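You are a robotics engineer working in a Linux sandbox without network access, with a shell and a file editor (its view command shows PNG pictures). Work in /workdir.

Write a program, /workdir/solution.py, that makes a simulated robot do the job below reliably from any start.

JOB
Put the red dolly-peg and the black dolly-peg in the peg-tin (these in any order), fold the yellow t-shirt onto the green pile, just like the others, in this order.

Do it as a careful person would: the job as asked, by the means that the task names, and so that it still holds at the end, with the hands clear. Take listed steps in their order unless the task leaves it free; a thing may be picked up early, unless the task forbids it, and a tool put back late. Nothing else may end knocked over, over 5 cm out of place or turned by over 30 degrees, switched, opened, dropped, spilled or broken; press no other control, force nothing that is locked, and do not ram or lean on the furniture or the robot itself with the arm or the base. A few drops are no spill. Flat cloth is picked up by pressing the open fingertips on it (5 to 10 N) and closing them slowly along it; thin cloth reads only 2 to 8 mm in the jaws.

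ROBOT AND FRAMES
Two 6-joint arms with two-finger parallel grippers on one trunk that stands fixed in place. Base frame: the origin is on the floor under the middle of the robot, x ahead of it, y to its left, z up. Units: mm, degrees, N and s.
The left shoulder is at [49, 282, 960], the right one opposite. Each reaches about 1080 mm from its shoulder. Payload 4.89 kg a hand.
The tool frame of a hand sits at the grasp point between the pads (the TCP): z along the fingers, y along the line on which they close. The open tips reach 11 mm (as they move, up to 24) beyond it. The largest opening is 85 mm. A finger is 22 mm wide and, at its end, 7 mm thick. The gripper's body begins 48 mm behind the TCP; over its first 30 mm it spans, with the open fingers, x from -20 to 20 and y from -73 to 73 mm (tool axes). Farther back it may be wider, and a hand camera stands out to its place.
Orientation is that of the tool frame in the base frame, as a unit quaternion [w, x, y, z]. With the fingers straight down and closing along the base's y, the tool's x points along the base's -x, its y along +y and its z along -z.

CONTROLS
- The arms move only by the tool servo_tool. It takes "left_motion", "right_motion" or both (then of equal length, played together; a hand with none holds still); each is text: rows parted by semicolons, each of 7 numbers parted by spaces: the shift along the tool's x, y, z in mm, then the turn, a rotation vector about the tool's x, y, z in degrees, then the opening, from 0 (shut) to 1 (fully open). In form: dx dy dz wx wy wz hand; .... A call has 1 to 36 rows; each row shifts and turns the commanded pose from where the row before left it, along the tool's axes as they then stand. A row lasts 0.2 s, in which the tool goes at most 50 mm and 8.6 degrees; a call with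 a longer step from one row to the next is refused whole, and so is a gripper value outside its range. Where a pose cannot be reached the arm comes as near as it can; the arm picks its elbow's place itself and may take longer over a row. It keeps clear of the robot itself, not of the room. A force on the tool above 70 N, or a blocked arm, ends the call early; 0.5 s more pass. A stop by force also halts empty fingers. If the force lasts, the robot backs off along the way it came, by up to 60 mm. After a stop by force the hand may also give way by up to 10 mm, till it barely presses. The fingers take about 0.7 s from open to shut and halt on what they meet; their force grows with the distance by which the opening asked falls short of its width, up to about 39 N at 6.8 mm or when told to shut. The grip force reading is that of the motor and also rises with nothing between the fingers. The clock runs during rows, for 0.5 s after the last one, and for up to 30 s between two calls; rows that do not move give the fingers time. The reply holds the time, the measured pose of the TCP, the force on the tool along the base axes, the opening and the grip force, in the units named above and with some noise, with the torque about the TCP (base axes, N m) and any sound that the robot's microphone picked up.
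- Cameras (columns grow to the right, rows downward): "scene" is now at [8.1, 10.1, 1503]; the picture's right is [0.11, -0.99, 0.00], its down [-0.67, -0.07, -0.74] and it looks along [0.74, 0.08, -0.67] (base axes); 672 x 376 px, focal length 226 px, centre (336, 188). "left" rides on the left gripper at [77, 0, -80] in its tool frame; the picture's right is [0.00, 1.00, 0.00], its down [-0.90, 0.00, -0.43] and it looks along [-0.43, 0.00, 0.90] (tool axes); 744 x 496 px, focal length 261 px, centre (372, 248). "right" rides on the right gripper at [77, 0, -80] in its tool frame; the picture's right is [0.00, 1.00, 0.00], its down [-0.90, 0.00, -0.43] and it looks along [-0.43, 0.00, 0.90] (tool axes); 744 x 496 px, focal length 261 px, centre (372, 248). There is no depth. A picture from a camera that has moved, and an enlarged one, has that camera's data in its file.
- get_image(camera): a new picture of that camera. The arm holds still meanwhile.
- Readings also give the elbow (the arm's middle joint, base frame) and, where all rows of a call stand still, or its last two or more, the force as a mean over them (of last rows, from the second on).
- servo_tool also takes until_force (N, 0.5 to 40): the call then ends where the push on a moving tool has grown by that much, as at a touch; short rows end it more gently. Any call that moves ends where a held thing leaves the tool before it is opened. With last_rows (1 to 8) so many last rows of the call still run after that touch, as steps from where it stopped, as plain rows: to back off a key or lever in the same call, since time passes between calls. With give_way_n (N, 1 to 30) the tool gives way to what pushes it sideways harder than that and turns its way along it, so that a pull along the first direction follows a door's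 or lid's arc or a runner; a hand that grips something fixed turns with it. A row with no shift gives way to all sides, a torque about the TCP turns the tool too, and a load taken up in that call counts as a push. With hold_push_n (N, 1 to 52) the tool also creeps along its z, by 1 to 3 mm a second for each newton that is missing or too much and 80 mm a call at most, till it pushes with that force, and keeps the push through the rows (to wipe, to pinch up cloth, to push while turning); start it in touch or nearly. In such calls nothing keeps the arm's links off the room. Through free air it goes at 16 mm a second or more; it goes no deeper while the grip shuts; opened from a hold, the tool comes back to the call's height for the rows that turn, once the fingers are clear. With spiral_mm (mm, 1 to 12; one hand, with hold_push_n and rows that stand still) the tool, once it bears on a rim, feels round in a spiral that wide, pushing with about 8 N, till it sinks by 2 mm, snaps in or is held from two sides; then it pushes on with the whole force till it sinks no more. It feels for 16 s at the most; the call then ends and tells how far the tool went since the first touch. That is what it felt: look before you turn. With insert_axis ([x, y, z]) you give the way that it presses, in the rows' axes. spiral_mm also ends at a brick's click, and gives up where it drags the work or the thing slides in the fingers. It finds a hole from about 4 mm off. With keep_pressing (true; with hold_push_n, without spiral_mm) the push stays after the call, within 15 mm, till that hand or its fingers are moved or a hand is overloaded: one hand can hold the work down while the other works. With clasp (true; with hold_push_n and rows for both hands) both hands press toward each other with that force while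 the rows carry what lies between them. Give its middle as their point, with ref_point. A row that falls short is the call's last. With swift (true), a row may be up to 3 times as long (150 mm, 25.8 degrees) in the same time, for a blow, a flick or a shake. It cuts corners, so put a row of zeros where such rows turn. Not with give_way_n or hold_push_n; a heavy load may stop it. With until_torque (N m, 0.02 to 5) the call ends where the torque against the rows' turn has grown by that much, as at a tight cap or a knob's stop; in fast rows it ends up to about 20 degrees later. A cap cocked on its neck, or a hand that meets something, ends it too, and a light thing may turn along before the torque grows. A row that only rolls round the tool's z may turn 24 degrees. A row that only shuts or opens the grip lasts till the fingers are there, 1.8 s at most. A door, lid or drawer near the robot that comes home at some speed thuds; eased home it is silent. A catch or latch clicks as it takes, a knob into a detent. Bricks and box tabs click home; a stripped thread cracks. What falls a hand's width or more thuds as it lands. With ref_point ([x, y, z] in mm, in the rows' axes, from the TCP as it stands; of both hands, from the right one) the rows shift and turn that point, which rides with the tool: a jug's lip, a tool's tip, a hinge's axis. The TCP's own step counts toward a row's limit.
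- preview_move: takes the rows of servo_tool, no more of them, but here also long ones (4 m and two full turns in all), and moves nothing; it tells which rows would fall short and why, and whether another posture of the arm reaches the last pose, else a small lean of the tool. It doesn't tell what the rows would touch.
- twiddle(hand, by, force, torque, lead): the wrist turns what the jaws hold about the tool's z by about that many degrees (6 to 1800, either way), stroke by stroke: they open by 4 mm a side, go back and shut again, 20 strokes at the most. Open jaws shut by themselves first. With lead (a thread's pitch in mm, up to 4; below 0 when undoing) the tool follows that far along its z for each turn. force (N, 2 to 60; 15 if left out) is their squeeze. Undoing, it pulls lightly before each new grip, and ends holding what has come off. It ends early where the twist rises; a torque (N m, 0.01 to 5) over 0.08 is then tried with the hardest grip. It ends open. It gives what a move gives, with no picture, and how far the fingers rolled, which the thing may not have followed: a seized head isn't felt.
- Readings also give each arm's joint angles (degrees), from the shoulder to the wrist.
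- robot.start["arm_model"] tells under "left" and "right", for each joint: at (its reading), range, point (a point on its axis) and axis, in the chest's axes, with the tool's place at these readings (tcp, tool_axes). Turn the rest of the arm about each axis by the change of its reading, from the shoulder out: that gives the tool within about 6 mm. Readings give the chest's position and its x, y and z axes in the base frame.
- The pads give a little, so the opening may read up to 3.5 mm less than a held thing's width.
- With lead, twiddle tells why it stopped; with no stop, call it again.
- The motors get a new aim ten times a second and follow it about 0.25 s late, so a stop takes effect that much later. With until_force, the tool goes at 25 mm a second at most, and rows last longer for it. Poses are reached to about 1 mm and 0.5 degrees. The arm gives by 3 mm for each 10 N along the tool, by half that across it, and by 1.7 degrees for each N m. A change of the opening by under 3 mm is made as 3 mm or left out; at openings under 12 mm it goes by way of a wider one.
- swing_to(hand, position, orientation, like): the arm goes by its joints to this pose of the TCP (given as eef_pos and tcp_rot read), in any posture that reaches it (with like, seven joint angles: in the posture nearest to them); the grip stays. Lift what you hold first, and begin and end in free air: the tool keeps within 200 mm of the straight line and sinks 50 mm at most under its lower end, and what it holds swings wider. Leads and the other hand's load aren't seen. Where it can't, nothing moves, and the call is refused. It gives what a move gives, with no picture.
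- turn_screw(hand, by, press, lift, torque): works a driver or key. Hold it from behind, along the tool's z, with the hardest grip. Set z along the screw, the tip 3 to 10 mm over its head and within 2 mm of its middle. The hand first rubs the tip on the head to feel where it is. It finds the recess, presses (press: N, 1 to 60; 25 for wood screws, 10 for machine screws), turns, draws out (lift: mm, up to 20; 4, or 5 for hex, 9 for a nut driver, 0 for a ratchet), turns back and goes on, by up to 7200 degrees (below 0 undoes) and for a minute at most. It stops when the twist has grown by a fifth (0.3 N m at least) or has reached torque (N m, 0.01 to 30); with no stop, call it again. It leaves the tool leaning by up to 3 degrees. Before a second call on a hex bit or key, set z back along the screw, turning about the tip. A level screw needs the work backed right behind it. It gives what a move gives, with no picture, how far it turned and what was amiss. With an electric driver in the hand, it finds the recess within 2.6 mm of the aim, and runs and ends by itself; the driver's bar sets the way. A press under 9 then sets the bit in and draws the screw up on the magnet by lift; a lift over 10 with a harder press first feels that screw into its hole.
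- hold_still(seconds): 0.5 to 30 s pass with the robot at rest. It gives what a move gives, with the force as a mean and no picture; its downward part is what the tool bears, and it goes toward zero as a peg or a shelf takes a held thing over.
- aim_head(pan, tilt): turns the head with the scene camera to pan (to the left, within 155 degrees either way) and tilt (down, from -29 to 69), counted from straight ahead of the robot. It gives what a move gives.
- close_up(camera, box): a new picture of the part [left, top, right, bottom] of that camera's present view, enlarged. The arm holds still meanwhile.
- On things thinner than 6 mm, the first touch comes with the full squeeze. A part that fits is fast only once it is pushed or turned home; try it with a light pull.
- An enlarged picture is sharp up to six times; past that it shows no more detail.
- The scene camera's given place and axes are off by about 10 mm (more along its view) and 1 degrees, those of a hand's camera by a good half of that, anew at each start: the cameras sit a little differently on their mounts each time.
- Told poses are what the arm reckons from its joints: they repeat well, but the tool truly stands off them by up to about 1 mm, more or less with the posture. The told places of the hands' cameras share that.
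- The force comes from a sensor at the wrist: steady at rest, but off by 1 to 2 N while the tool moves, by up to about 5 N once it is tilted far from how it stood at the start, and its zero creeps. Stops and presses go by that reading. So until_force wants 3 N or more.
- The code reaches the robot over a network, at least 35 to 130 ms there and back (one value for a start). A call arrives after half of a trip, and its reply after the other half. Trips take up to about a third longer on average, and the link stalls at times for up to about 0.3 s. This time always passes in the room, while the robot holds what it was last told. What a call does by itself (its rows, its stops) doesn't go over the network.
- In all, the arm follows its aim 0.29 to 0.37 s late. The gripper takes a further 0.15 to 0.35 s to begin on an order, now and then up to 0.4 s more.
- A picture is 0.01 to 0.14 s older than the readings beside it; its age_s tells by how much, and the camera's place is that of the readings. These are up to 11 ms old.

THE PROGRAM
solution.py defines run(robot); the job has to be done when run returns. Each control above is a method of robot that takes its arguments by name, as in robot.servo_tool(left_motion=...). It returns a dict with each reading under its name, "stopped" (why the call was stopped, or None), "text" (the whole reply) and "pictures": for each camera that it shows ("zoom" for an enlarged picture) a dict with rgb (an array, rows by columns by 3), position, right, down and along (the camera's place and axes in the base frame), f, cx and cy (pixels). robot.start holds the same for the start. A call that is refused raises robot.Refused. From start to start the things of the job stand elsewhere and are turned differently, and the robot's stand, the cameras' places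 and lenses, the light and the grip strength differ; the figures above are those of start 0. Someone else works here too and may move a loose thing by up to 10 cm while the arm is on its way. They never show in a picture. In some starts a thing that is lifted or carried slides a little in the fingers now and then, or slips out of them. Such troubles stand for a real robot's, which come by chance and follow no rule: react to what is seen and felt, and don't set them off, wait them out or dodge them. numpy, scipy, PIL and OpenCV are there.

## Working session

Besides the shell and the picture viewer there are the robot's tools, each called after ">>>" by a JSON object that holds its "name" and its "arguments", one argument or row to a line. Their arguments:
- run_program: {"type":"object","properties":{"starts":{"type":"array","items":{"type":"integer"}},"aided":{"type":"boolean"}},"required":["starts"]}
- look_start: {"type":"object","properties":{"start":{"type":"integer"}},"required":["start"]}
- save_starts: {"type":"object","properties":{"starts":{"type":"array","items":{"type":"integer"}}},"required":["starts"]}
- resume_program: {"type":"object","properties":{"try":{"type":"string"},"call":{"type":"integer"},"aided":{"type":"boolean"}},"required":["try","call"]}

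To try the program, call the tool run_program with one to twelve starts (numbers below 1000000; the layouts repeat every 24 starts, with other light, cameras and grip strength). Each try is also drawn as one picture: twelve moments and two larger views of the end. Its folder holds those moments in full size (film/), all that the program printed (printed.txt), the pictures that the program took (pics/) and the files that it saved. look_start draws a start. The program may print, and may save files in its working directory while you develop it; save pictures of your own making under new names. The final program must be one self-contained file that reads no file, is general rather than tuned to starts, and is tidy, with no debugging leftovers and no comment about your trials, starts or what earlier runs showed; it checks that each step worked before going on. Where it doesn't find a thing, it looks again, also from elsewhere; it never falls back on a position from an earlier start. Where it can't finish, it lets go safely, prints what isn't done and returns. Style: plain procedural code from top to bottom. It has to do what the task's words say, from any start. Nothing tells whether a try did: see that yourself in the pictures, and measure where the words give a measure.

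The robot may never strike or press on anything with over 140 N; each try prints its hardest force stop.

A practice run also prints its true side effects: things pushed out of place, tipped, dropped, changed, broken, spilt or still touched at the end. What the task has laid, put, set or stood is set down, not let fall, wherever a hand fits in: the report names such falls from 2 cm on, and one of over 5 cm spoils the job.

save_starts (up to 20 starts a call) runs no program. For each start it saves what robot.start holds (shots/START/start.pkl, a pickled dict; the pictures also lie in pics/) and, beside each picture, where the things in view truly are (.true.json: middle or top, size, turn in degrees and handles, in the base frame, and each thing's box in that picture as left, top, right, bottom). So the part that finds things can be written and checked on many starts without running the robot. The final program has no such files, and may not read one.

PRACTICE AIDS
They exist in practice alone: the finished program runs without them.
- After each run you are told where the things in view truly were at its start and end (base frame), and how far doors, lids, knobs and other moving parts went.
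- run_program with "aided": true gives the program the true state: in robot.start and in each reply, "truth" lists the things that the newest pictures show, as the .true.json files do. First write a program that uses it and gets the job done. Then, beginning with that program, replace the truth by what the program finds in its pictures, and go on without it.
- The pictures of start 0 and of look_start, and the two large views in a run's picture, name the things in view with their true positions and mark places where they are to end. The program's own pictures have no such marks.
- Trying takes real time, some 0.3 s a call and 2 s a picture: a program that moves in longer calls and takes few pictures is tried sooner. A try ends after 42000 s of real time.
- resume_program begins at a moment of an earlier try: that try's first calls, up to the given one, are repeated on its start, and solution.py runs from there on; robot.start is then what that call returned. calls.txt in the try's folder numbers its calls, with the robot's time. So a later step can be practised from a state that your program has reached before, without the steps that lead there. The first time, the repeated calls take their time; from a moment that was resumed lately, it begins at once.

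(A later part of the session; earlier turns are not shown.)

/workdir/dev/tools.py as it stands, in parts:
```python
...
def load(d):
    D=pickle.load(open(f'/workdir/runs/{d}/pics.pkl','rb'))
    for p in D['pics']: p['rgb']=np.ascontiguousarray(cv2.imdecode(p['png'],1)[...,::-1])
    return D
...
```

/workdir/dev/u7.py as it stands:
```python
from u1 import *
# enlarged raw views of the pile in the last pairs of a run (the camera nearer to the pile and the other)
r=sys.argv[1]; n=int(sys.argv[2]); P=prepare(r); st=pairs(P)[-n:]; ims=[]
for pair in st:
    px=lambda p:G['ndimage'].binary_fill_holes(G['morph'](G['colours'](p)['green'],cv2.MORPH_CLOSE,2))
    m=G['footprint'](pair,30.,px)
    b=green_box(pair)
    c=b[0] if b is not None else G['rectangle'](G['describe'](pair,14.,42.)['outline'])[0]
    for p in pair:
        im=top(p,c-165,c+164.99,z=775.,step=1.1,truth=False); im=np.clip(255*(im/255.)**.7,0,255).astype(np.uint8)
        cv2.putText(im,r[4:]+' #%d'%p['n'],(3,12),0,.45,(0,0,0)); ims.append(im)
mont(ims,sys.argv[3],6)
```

View /workdir/v/a.png

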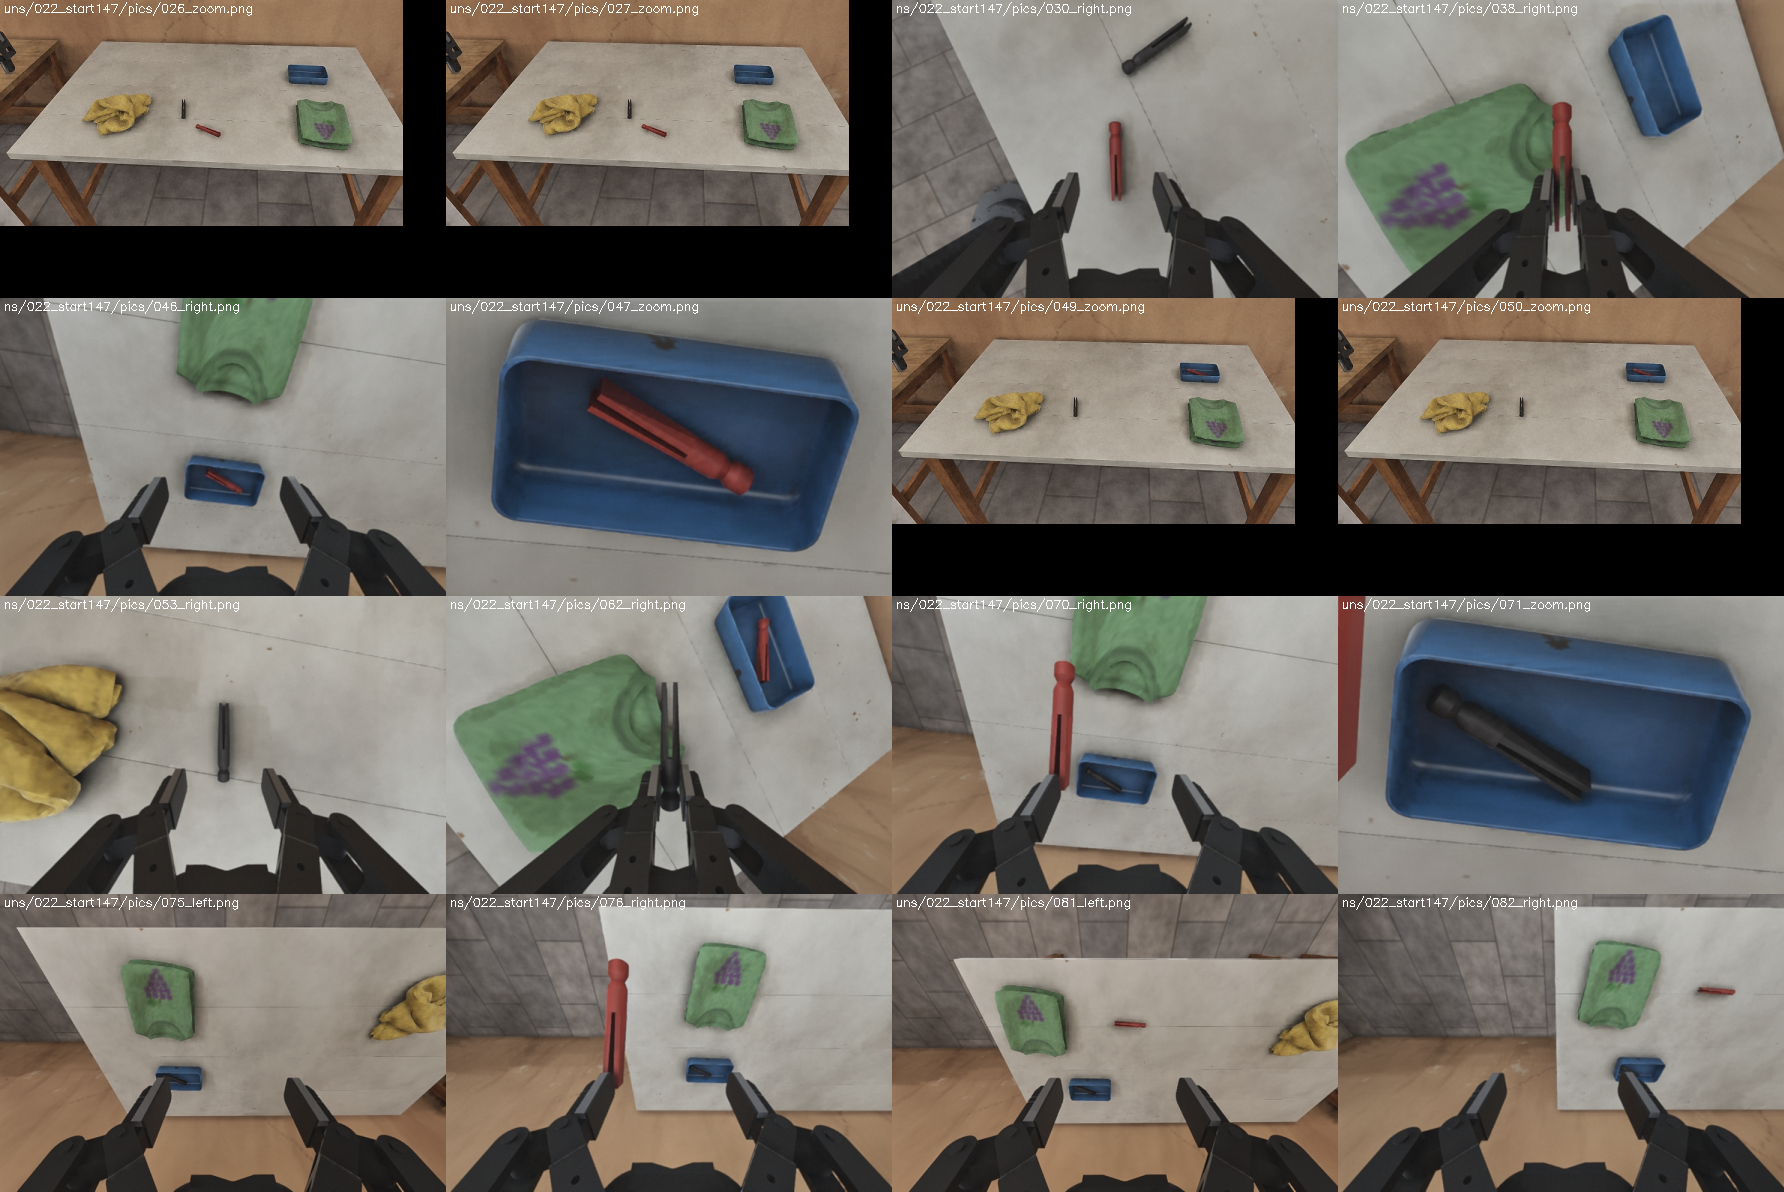

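```bash
cd /workdir; ls -l --time-style=full-iso runs/022_*/film.png runs/021_start130/film.png | awk '{print $7,$9}'; cat dev/u2.py; cat dev/u4.py; timeout 400 python3 dev/u2.py 22
```

```text
00:00:00.000000000 runs/021_start130/film.png
00:00:00.000000000 runs/022_start145/film.png
00:00:00.000000000 runs/022_start147/film.png
00:00:00.000000000 runs/022_start152/film.png
00:00:00.000000000 runs/022_start154/film.png
00:00:00.000000000 runs/022_start155/film.png
00:00:00.000000000 runs/022_start159/film.png
00:00:00.000000000 runs/022_start162/film.png
00:00:00.000000000 runs/022_start164/film.png
00:00:00.000000000 runs/022_start166/film.png
00:00:00.000000000 runs/022_start175/film.png
00:00:00.000000000 runs/022_start182/film.png
00:00:00.000000000 runs/022_start187/film.png
from u1 import *
# the yellow outline against the pile as measured just before it was covered
ims=[]
for r in runs(int(sys.argv[1])):
    P=prepare(r); st=pairs(P); boxes=[green_box(s) for s in st]
    lays=[k for k in range(1,len(st)) if boxes[k] is None and boxes[k-1] is not None and abs(G['wrap'](boxes[k-1][3],180))<20 and G['footprint'](st[k],56.) is not None
          and np.linalg.norm(G['table_cells']()[G['footprint'](st[k],56.)].mean(0)-boxes[k-1][0])<40]
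    lays=lays or []
    if not lays:
        for k in range(2,len(st)):
            m=G['footprint'](st[k],56.)
            if boxes[k] is None and m is not None:
                prev=[b for b in boxes[:k] if b is not None]
                if prev and np.linalg.norm(G['table_cells']()[m].mean(0)-prev[-1][0])<40 and not(lays and k-lays[-1]<9): lays.append(k)
    for k in lays:
        b=[b for b in boxes[:k] if b is not None][-1]; lie=[*b[0],180+G['wrap'](b[3],180),0.]
        seen=G['describe'](st[k],14.,42.); loc=G['to_shirt'](lie,seen['outline']); mid=loc[np.abs(loc[:,0])<60]
        print(r,'laid #%d'%st[k][0]['n'],'pile %.0fx%.0f'%b[1:3],'across %.0f %.0f'%(loc[:,0].min(),loc[:,0].max()),'along %.0f (median %.0f) %.0f'%(loc[:,1].min(),np.median(mid[mid[:,1]<0,1]),loc[:,1].max()),'print %.0f'%G['to_shirt'](lie,seen['print'])[:,0].mean())
    seen=G['describe'](st[-1],14.,42.); c,l,w,t=G['rectangle'](seen['outline']); print('      end size %.0f x %.0f  turn %.0f (home %.0f)'%(l,w,t,S['pile'][2]),'h50/90',np.percentile(G['value_at'](seen['height'],seen['spots'][G['value_at'](seen['inside'],seen['spots'])>8]),(50,90)))
    for p in st[-1]:
        im=top(p,c-170,c+169.99,z=786.,step=.85,truth=False); cv2.putText(im,r[4:]+' '+p['camera'],(3,12),0,.45,(0,0,0)); ims.append(im)
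mont(ims[:12],'v/a.png',4); mont(ims[12:] or ims,'v/b.png',4)
from u1 import *
from scipy.optimize import minimize
# fit the two green shirts to the green that shows in the last pair of pictures; compare the yellow outline with them
def silhouette(p,pose,z0,z1,k=3):
    box=np.array([*pose,SZ[0],SZ[1],0.]); pts=G['project'](p,np.concatenate([G['box_outline'](box,z) for z in (z0,z1)]))
    return cv2.convexHull(pts.astype(np.float32))[:,0]
def inside(h,px):
    e=np.roll(h,-1,0)-h; n=np.c_[-e[:,1],e[:,0]]; n/=np.linalg.norm(n,axis=1)[:,None]+1e-9
    if ((h.mean(0)-h)*n).sum()<0: n=-n
    return (px@n.T-(h*n).sum(1)).min(1)
SZ=(211.,176.)
def fit(pair,seen,turn):
    c=G['rectangle'](seen['outline'])[0]; data=[]
    for p in pair:
        m=G['colours'](p); y=G['morph'](G['cloth_pixels'](p),cv2.MORPH_DILATE,1); h=cv2.convexHull(G['project'](p,np.concatenate([G['box_outline'](np.array([*c,turn,290,260,0]),z) for z in(0,45)])).astype(np.float32))
        roi=np.zeros(y.shape,np.uint8); cv2.fillConvexPoly(roi,h.astype(np.int32),1); use=(roi>0)&~y&G['clear_pixels'](p)&(m['green']|(m['light']>.33))
        data.append((p,np.argwhere(use)[:,::-1].astype(float),m['green'][use]))
    def cost(v):
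        u,l=v[:3],v[:3]+v[3:]; t=0
        for p,px,g in data:
            d=np.maximum(inside(silhouette(p,u,24,39),px),inside(silhouette(p,l,4,18),px)); t+=np.abs(np.clip(d/1.5+.5,0,1)-g).sum()
        return t+.08*(v[3:]**2*(1,1,4)).sum()+.01*((v[:2]-c)**2).sum()
    best=min((minimize(cost,[*c,turn+d,0,0,0],method='Powell',options=dict(xtol=.1,ftol=1e-3)) for d in(-5,0,5)),key=lambda f:f.fun)
    return best.x
def report(seen,pose):
    loc=G['to_shirt']([*pose,0.],seen['outline']); mid=loc[np.abs(loc[:,0])<60]
    sides=[np.median(loc[(np.abs(loc[:,1])<75)&(s*loc[:,0]>0),0]) for s in(-1,1)]
    return 'sides %4.0f %3.0f (most %4.0f %3.0f) fold %4.0f (most %4.0f) collar %3.0f skew %2.0f'%(*sides,loc[:,0].min(),loc[:,0].max(),np.median(mid[mid[:,1]<0,1]),loc[:,1].min(),loc[:,1].max(),G['wrap'](G['measure_folded'](seen,pose[2],60.)[2]-pose[2]))
def one(r):
    if os.path.exists(f'runs/{r}/pics.pkl'):
        import t9; D,st=t9.stages(r); home=[s for s in st if s[0]['tag']=='home']
        if not home: return ''
        pair=home[-1]; setup(pair[0],r); g=sorted([t for t in pair[0]['truth']+pair[1]['truth'] if 'folded' in t['name']],key=lambda t:-t['centre'][2])
    else: pair=pairs(prepare(r))[-1]; g=[t for t in [dict(centre=(743,-506,771),yaw=-90)] if r=='018_start138']
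    seen=G['describe'](pair,14.,42.); turn=G['measure_folded'](seen,S['pile'][2],60.)[2]; v=fit(pair,seen,turn)
    out='%s upper: %s | lower %s'%(r,report(seen,v[:3]),v[3:].round())
    if g and g[0]['centre'][2]>765: out+='\n%s  true: %s'%(' '*len(r),report(seen,[*g[0]['centre'][:2],g[0]['yaw']+90]))
    return out
if __name__=='__main__':
    with mp.get_context('fork').Pool(2) as p:
        for x in p.map(one,[r for n in sys.argv[1:] for r in runs(int(n))],1):
            if x: print(x)
022_start145 laid #198 pile 214x185 across -92 96 along -109 (median -108) 116 print 2
      end size 214 x 188  turn 14 (home 13) h50/90 [28. 30.]
022_start147 laid #207 pile 213x182 across -95 96 along -113 (median -109) 113 print -1
      end size 216 x 185  turn -0 (home -6) h50/90 [26. 32.]
022_start152 laid #198 pile 215x183 across -100 104 along -108 (median -106) 114 print 0
      end size 210 x 202  turn 0 (home 2) h50/90 [24. 32.]
022_start154 laid #212 pile 213x184 across -92 97 along -103 (median -101) 114 print 4
      end size 217 x 184  turn -35 (home -32) h50/90 [28. 30.]
022_start155 laid #231 pile 214x182 across -95 96 along -113 (median -110) 115 print -5
      end size 218 x 190  turn -0 (home 1) h50/90 [26. 32.]
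022_start159 laid #191 pile 215x190 across -89 97 along -108 (median -105) 114 print 4
      end size 215 x 189  turn -18 (home -19) h50/90 [28. 30.]
022_start162 laid #227 pile 213x183 across -92 93 along -113 (median -110) 116 print -0
      end size 219 x 185  turn 1 (home 1) h50/90 [28. 32.]
022_start164 laid #233 pile 214x186 across -94 96 along -106 (median -103) 115 print 3
      end size 214 x 189  turn 0 (home -19) h50/90 [26. 28.]
022_start166 laid #218 pile 213x183 across -88 92 along -111 (median -105) 119 print 7
      end size 220 x 179  turn -11 (home -7) h50/90 [26. 32.]
022_start175 laid #208 pile 214x186 across -88 95 along -112 (median -108) 111 print 9
      end size 218 x 184  turn -10 (home -12) h50/90 [26. 32.]
022_start182 laid #214 pile 214x184 across -95 96 along -118 (median -108) 119 print -3
      end size 217 x 188  turn 8 (home 8) h50/90 [26. 32.]
022_start187 laid #224 pile 214x188 across -93 106 along -111 (median -106) 116 print 4
      end size 216 x 198  turn 11 (home 8) h50/90 [24. 30.]
```

View /workdir/v/a.png

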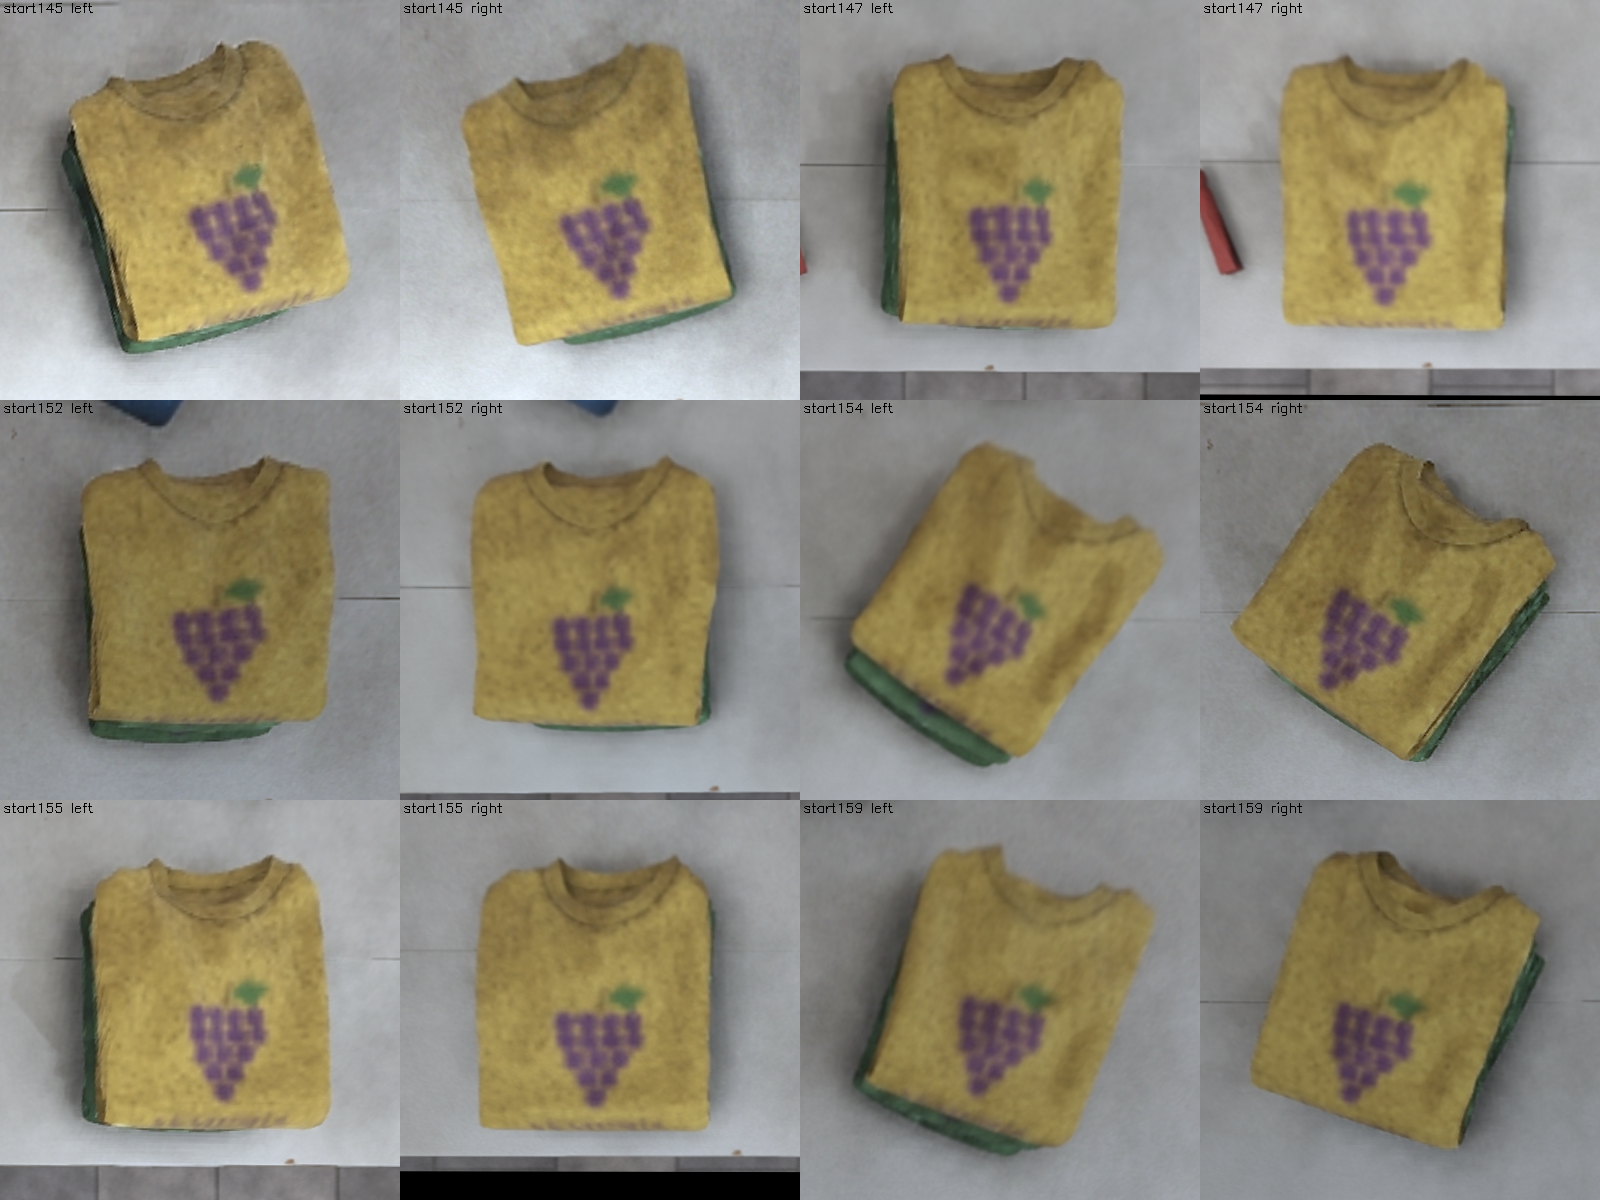

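View /workdir/v/b.png

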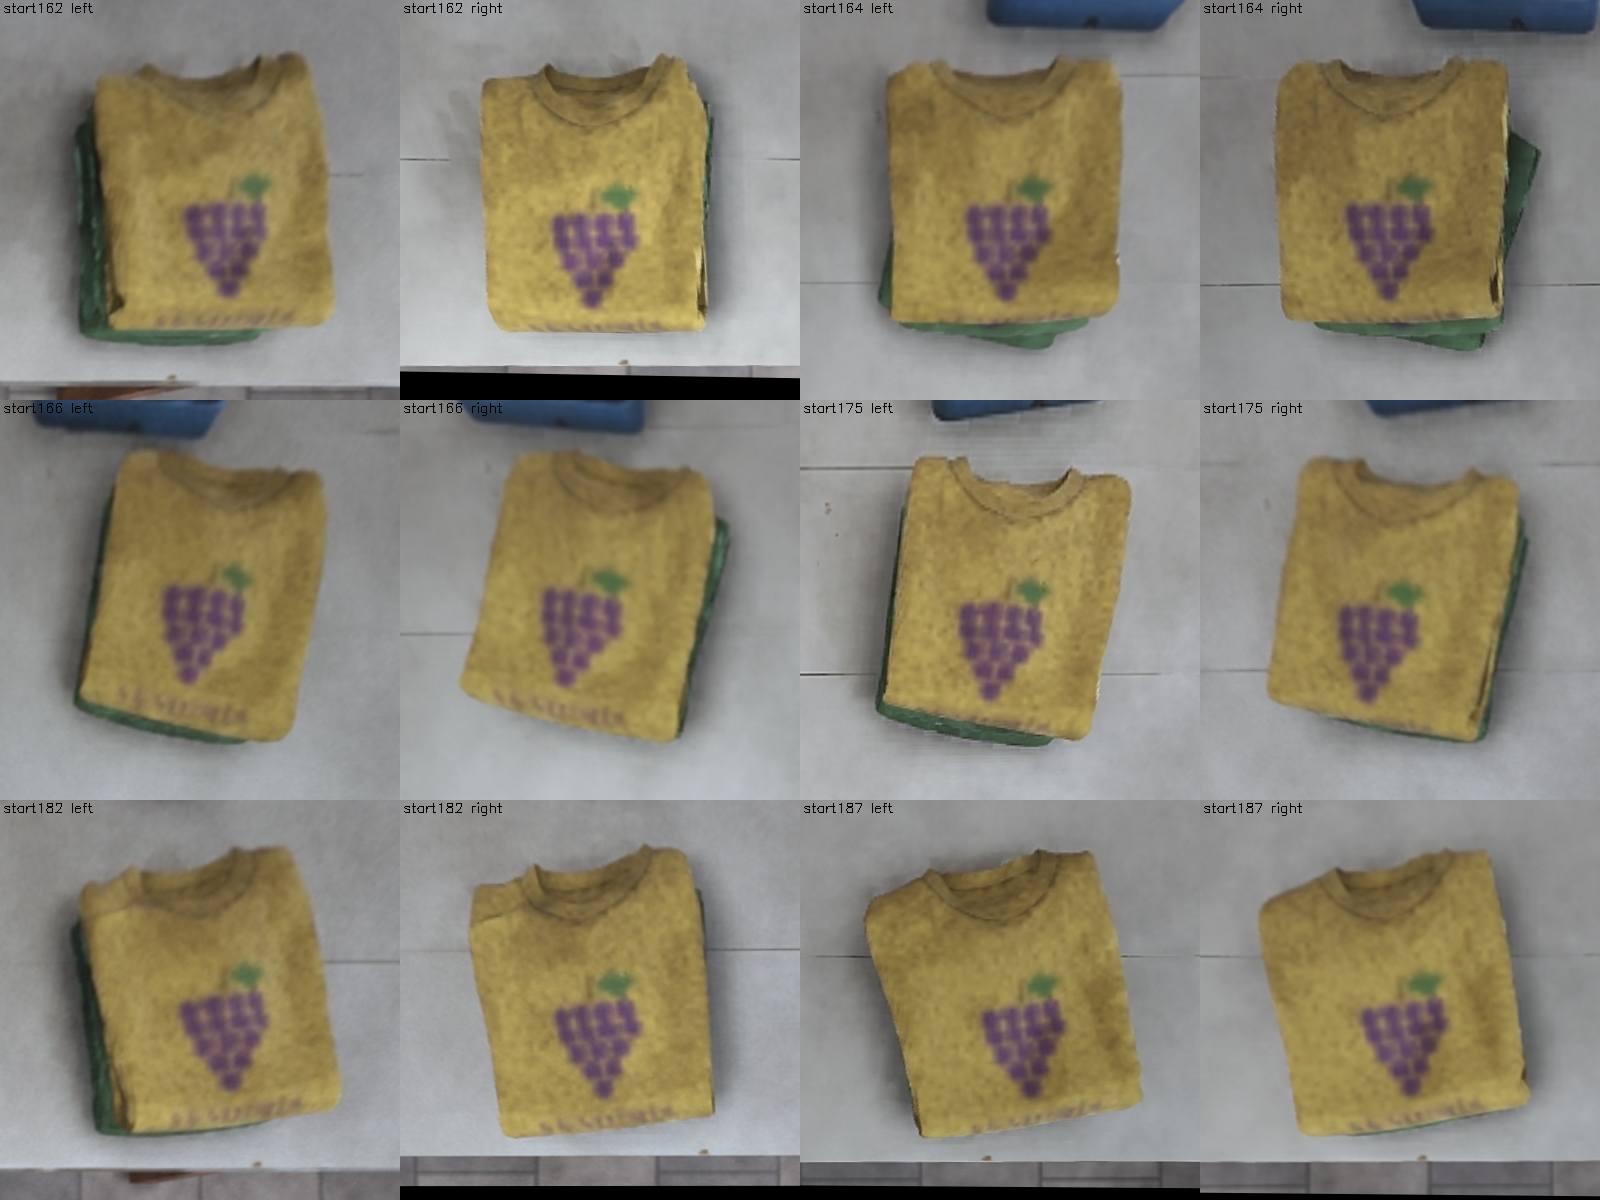

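```bash
cd /workdir && timeout 500 python3 dev/u4.py 22
```

```text
022_start145 upper: sides  -87  96 (most  -89 100) fold -103 (most -109) collar 107 skew  1 | lower [-4. -4.  3.]
022_start147 upper: sides  -93  85 (most  -95  91) fold -108 (most -111) collar 105 skew  2 | lower [ 2. -1. -1.]
022_start152 upper: sides  -99  95 (most -103 100) fold -103 (most -105) collar 108 skew  0 | lower [-4. -4.  2.]
022_start154 upper: sides  -90  89 (most  -92  93) fold -101 (most -102) collar 115 skew  1 | lower [-2.  0. -2.]
022_start155 upper: sides  -93  92 (most  -96  94) fold -108 (most -115) collar 103 skew -1 | lower [ 4. -1. -2.]
022_start159 upper: sides  -91  89 (most  -94  94) fold -104 (most -108) collar 112 skew  2 | lower [ 2. -3. -4.]
022_start162 upper: sides  -96  85 (most -102  91) fold -105 (most -112) collar 116 skew  5 | lower [-4. -6.  2.]
022_start164 upper: sides  -91  91 (most  -94  95) fold -101 (most -107) collar 109 skew  0 | lower [ -4.  -5. -10.]
022_start166 upper: sides  -92  84 (most  -99  88) fold -108 (most -110) collar 113 skew  4 | lower [ 0. -2. -0.]
022_start175 upper: sides  -94  87 (most  -95  90) fold -105 (most -108) collar 111 skew  2 | lower [ 2. -2. -0.]
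022_start182 upper: sides  -94  88 (most  -97  91) fold -107 (most -117) collar 100 skew -1 | lower [ 7. -3. -3.]
022_start187 upper: sides  -93  98 (most  -95 102) fold -110 (most -117) collar 101 skew -0 | lower [ 4.  0. -1.]
```

```bash
cd /workdir; stat -c '%z %w %n' runs/022_*/calls.txt runs/021_start130/calls.txt runs/021_start144/calls.txt runs/018_start1{21,31}/calls.txt | cut -c1-120; grep -h -A8 '"folded' shots/*/pics/000_scene.true.json 2>/dev/null | head -0; python3 - <<'E'
import json,glob
f=sorted(glob.glob('shots/*/**/*scene*.true.json',recursive=True))[0]
j=json.load(open(f)); j=j if isinstance(j,list) else j.get('things',j)
for t in j:
    if 'folded' in t['name'] or 'peg' in t['name']: print({k:v for k,v in t.items() if k!='box'})
E
python3 dev/u7.py 022_start164 9 v/a.png; python3 dev/u10.py 022_start164
```

```text
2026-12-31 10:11:30.403887460 +0000 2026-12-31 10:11:30.403887460 +0000 runs/022_start145/calls.txt
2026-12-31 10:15:20.207895859 +0000 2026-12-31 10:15:20.207895859 +0000 runs/022_start147/calls.txt
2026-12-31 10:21:07.227908542 +0000 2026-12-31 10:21:07.227908542 +0000 runs/022_start152/calls.txt
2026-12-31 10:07:44.135879190 +0000 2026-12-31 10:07:44.135879190 +0000 runs/022_start154/calls.txt
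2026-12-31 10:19:00.899903925 +0000 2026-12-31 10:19:00.899903925 +0000 runs/022_start155/calls.txt
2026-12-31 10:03:53.967870777 +0000 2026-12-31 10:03:53.967870777 +0000 runs/022_start159/calls.txt
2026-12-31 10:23:49.619914478 +0000 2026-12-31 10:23:49.619914478 +0000 runs/022_start162/calls.txt
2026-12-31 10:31:54.023932182 +0000 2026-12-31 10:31:54.023932182 +0000 runs/022_start164/calls.txt
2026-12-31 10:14:17.287893559 +0000 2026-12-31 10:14:17.287893559 +0000 runs/022_start166/calls.txt
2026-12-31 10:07:13.579878073 +0000 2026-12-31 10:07:13.579878073 +0000 runs/022_start175/calls.txt
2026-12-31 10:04:00.719871024 +0000 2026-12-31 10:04:00.719871024 +0000 runs/022_start182/calls.txt
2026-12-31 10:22:31.615911627 +0000 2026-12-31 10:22:31.615911627 +0000 runs/022_start187/calls.txt
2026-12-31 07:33:49.311541664 +0000 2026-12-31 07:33:49.311541664 +0000 runs/021_start130/calls.txt
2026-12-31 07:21:55.607515579 +0000 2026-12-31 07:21:55.607515579 +0000 runs/021_start144/calls.txt
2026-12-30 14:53:11.189347320 +0000 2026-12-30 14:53:11.189347320 +0000 runs/018_start121/calls.txt
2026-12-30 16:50:29.185604553 +0000 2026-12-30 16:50:29.185604553 +0000 runs/018_start131/calls.txt
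{'name': 'red dolly-peg', 'centre': [729.0, 54.0, 748.0], 'size': [100.0, 16.0, 16.0], 'yaw': 180.0, 'tilt': 0, 'foot_top_z': [740.0, 756.0]}
{'name': 'peg tin', 'top': [1048.0, -340.0, 744.0], 'size': [164.0, 94.0], 'yaw': -94.0}
{'name': 'black dolly-peg', 'centre': [738.0, -31.0, 748.0], 'size': [100.0, 16.0, 16.0], 'yaw': 94.0, 'tilt': 0, 'foot_top_z': [740.0, 756.0]}
{'name': 'folded harvest t-shirt', 'centre': [765.0, -362.0, 771.0], 'size': [189.0, 229.0, 21.0], 'yaw': -101.0, 'tilt': 0, 'foot_top_z': [761.0, 782.0]}
{'name': 'folded harvest t-shirt', 'centre': [763.0, -362.0, 750.0], 'size': [189.0, 229.0, 21.0], 'yaw': -104.0, 'tilt': 0, 'foot_top_z': [738.0, 762.0]}
022_start164
   #204 [ 760 -292  -18  217  179   40]
      stroke 50 inward -108 tilt [21, 21, 21, 21] sides  l: cam down  r: cam down
   #209 [ 761 -291   33  212  178   40]
      stroke 100 inward -147 tilt [27, 21, 21, 21] ENDS  l: cam down  r: cam down
   #215 [ 763 -287  126  211  178   40]
      stroke 54 inward -144 tilt [23, 21, 21, 21] sides  l: cam down  r: cam down
   #220 [ 758 -291  180  213  179   40]
   laid
   #236 [ 758 -291  180  213  179   40]
      stroke 40 inward -90 tilt [27, 27, 27, 26] sides  l: cam down  r: cam down
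   #242 [ 757 -300  220  213  179   40]
      stroke 90 inward -140 tilt [30, 27, 27, 26] ENDS  l: cam down  r: cam down
   #247 [ 753 -319  295  213  179   40]
      stroke 46 inward -155 tilt [31, 27, 27, 27] sides  l: cam down  r: cam down
   #253 [ 765 -315  334  213  179   40]
```

View /workdir/v/a.png

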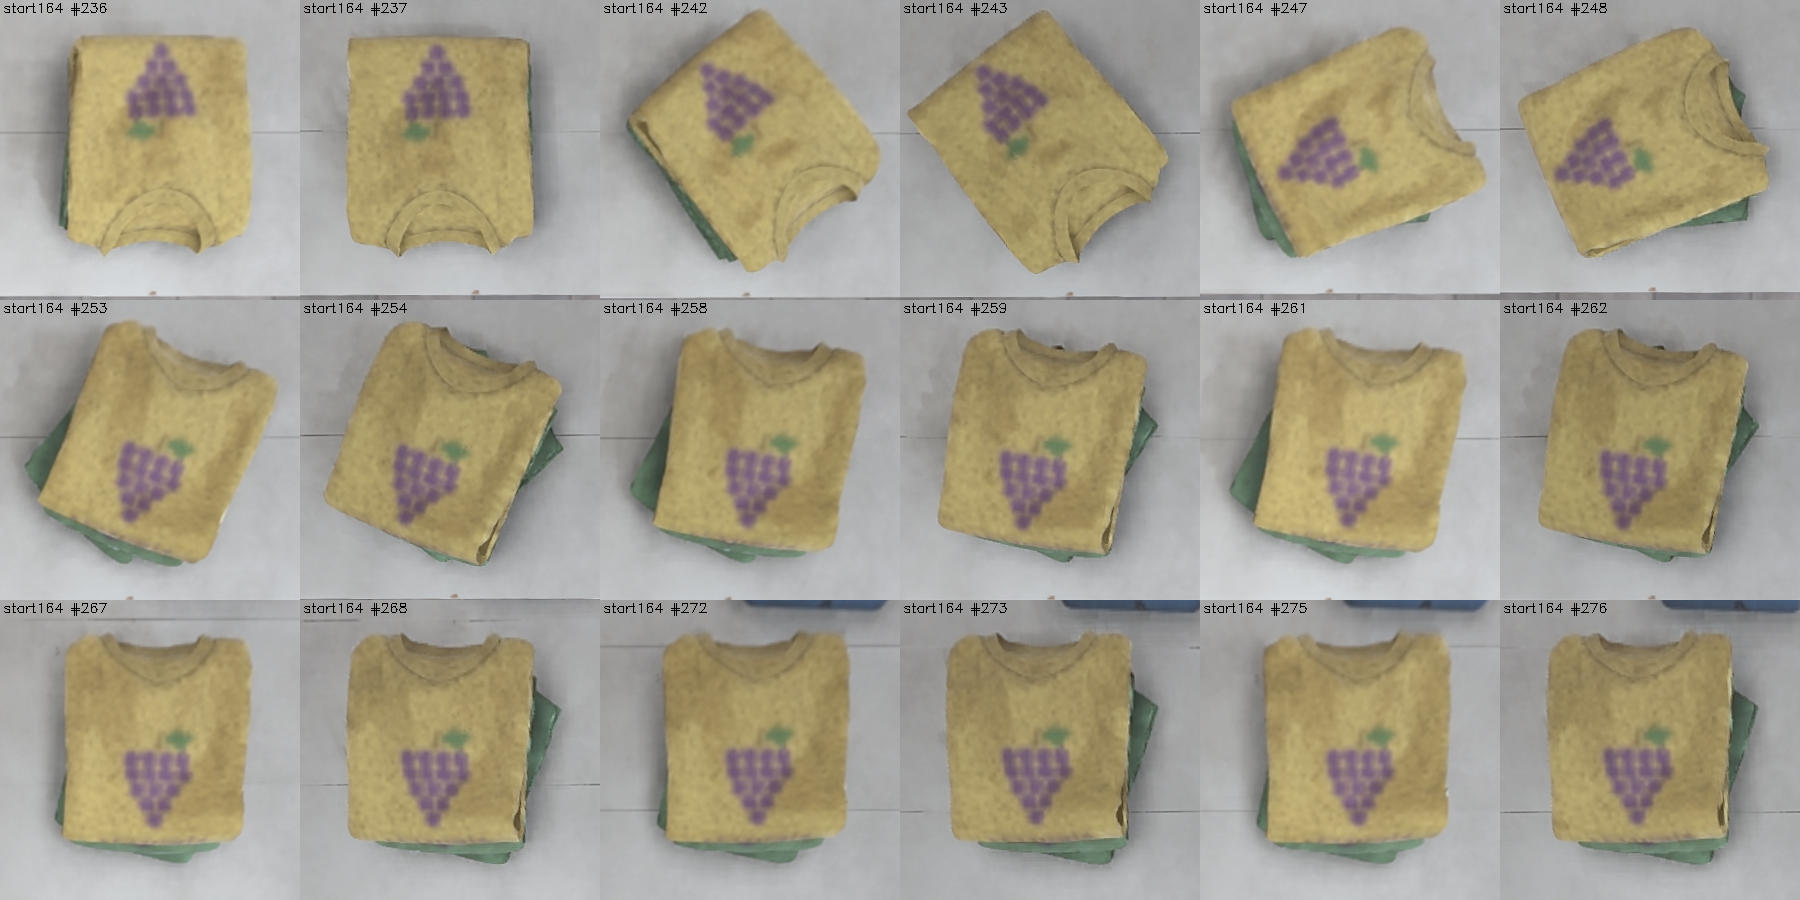

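```bash
cd /workdir; diff <(sed -n '/^def twisting_way/,/^def slide_pile/p' dev/bak018/f_pile.py) <(sed -n '/^def twisting_way/,/^def slide_pile/p' src/f_pile.py) | cut -c1-170; for n in 012 013 014 015 016 017 019; do c=$(ls -d runs/${n}_* | wc -l); echo -n "$n n=$c: "; for r in $(ls -d runs/${n}_* | head -5); do echo -n "$(grep -o 'real [0-9]*' $r/printed.txt | cut -d' ' -f2)/$(tail -1 $r/calls.txt | cut -d' ' -f2)  "; done; echo; done; sed -n '/^def colours/,/^def /p' src/b_see.py; sed -n '/^def withdraw/,/^def /p;/^def take/,/^def /p' src/*.py
```

```text
2c2,4
<     """Waypoints on which shut fingertips push low on one side of the pile, near its corner, and go round with it."""
---
>     """Waypoints on which shut fingertips push low on one side of the pile, near its corner, and go round with it.
> 
>     They leave the pile some play, since a squeeze between both hands would lift it and twist its layers."""
5c7
<     stations = [(0.0, 26.0, 100.0), (0.0, 26.0, 4.0)] + [(share, 0.0, 4.0) for share in np.linspace(0.0, 1.0, 9)]
---
>     stations = [(0.0, 18.0, 100.0), (0.0, 18.0, 3.5)] + [(share, 0.0, 3.5) for share in np.linspace(0.0, 1.0, 9)]
7,9c9,11
<     for share, gap, height in stations + [(1.0, 24.0, 8.0), (1.0, 28.0, 100.0)]:
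<         facing = direction(inward + share * (stroke + 3.0 * np.sign(stroke)))
<         spot = pile[:2] - (depth + 8.0 + gap) * facing - np.sign(stroke) * (side - 35.0) * leftward(facing)
---
>     for share, gap, height in stations + [(1.0, 18.0, 8.0), (1.0, 20.0, 100.0)]:
>         facing = direction(inward + share * (stroke + 6.0 * np.sign(stroke)))
>         spot = pile[:2] - (depth + 16.5 + gap) * facing - np.sign(stroke) * (side - 35.0) * leftward(facing)
12c14
<         if not possible(hand, way[-1], ["tin"]) or fingers[:2] @ facing < 0.15 or fingers[2] > -0.8:
---
>         if not possible(hand, way[-1], ["tin"]) or fingers[:2] @ facing < 0.15 or fingers[2] > -0.77:
18c20,22
<     """Twist the pile on the spot between both hands, by as much of a turn as the arms allow in one stroke."""
---
>     """Twist the pile on the spot between both hands, by as much of a turn as the arms allow in one stroke.
> 
>     The fingers slant, to touch the lowest shirt alone; less so while a hand's camera has to pass over the yellow one."""
19a24
>     pitches = (27.0, 21.0, 16.0) if S["covered"] else (21.0, 16.0)
22c27
<             options = [[way for pitch in (20.0, 10.0) for flip in (1, -1)
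---
>             options = [[way for pitch in pitches for flip in (1, -1)
012 n=6: 257/67.3  226/59.6  268/72.5  292/80.3  262/69.8  
013 n=10: 5796/280.6  6800/351.4  7022/369.5  5432/296.9  5927/346.2  
014 n=12: 6348/311.5  6188/308.6  6346/307.9  5291/308.8  6627/388.1  
015 n=6: 833/221.6  893/235.4  1094/289.9  1030/260.7  745/194.2  
016 n=12: 6770/430.1  6640/414.2  6075/372.1  6552/407.5  5923/347.1  
017 n=12: 13131/674.6  7196/389.3  10618/622.9  7880/423.3  7545/422.8  
019 n=12: 587/166.3  638/199.2  306/93.1  571/168.8  550/161.1  
def colours(picture):
    """Masks of the colours that the job's things have."""
    if "masks" not in picture:
        if picture["camera"] not in S["white"]:
            S["white"][picture["camera"]] = table_colour(picture)
        rgb = cv2.GaussianBlur(picture["rgb"].astype(np.float32), (0, 0), 0.9) / S["white"][picture["camera"]]
        logs = np.log(rgb + 0.025)
        rg, gb, light = logs[..., 0] - logs[..., 1], logs[..., 1] - logs[..., 2], rgb.max(2)
        neutral = np.hypot(rg, gb) < 0.16
        picture["masks"] = dict(
            yellow=(gb > 0.24) & (gb - 1.5 * rg > 0.13) & (rg > -0.02),
            green=(rg < -0.11) & (gb > 0.08),
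            purple=(rg > 0.04) & (gb < -0.14) & (rg > -0.3 * gb) & (light > 0.2),
            blue=(rg + gb < -0.38) & (gb < 0.72 * rg) & (rg < -0.1),
            red=(rg > 0.33) & (gb < 0.4 * rg),
            black=np.hypot(rg, gb) < 0.25,
            soot=(np.abs(rg) < 0.16) & (gb > -0.17) & (gb < 0.12) & (rg + gb > -0.23) & (light < 0.5),
            bare=neutral & (light > 0.55),
            grey=neutral & (light > 0.38),
            light=light)
    return picture["masks"]


def blobs(mask, least=1):
def withdraw(hands, height=150.0):
    """Raise hands straight up and park them."""
    ways = {}
    for hand in hands:
        lifted = place(hand)
        lifted[2] = max(lifted[2], S["table"] + height)
        ways[hand] = [(lifted, None, None), parked(hand)]
    move(ways, speed=450.0)


def travel(goals):
def take(camera, around=None):
    """A picture of a camera, enlarged to hold the given points if there are any."""
    robot = S["robot"]
    if around is None:
        picture = dict(robot.get_image(camera=camera)["pictures"][camera], camera=camera)
        S["whole"][camera] = picture
        return picture
    whole = S["whole"][camera] if camera == "scene" else take(camera)
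    pixels = project(whole, around)
    size = whole["rgb"].shape[1::-1]
    low = np.clip(pixels.min(0), 0, np.subtract(size, 40))
    high = np.clip(pixels.max(0), low + 40, size)
    reply = robot.close_up(camera=camera, box=[int(v) for v in (*low, *high)])
    return dict(reply["pictures"]["zoom"], camera=camera)


def camera_pose(picture, mounts=None):
```

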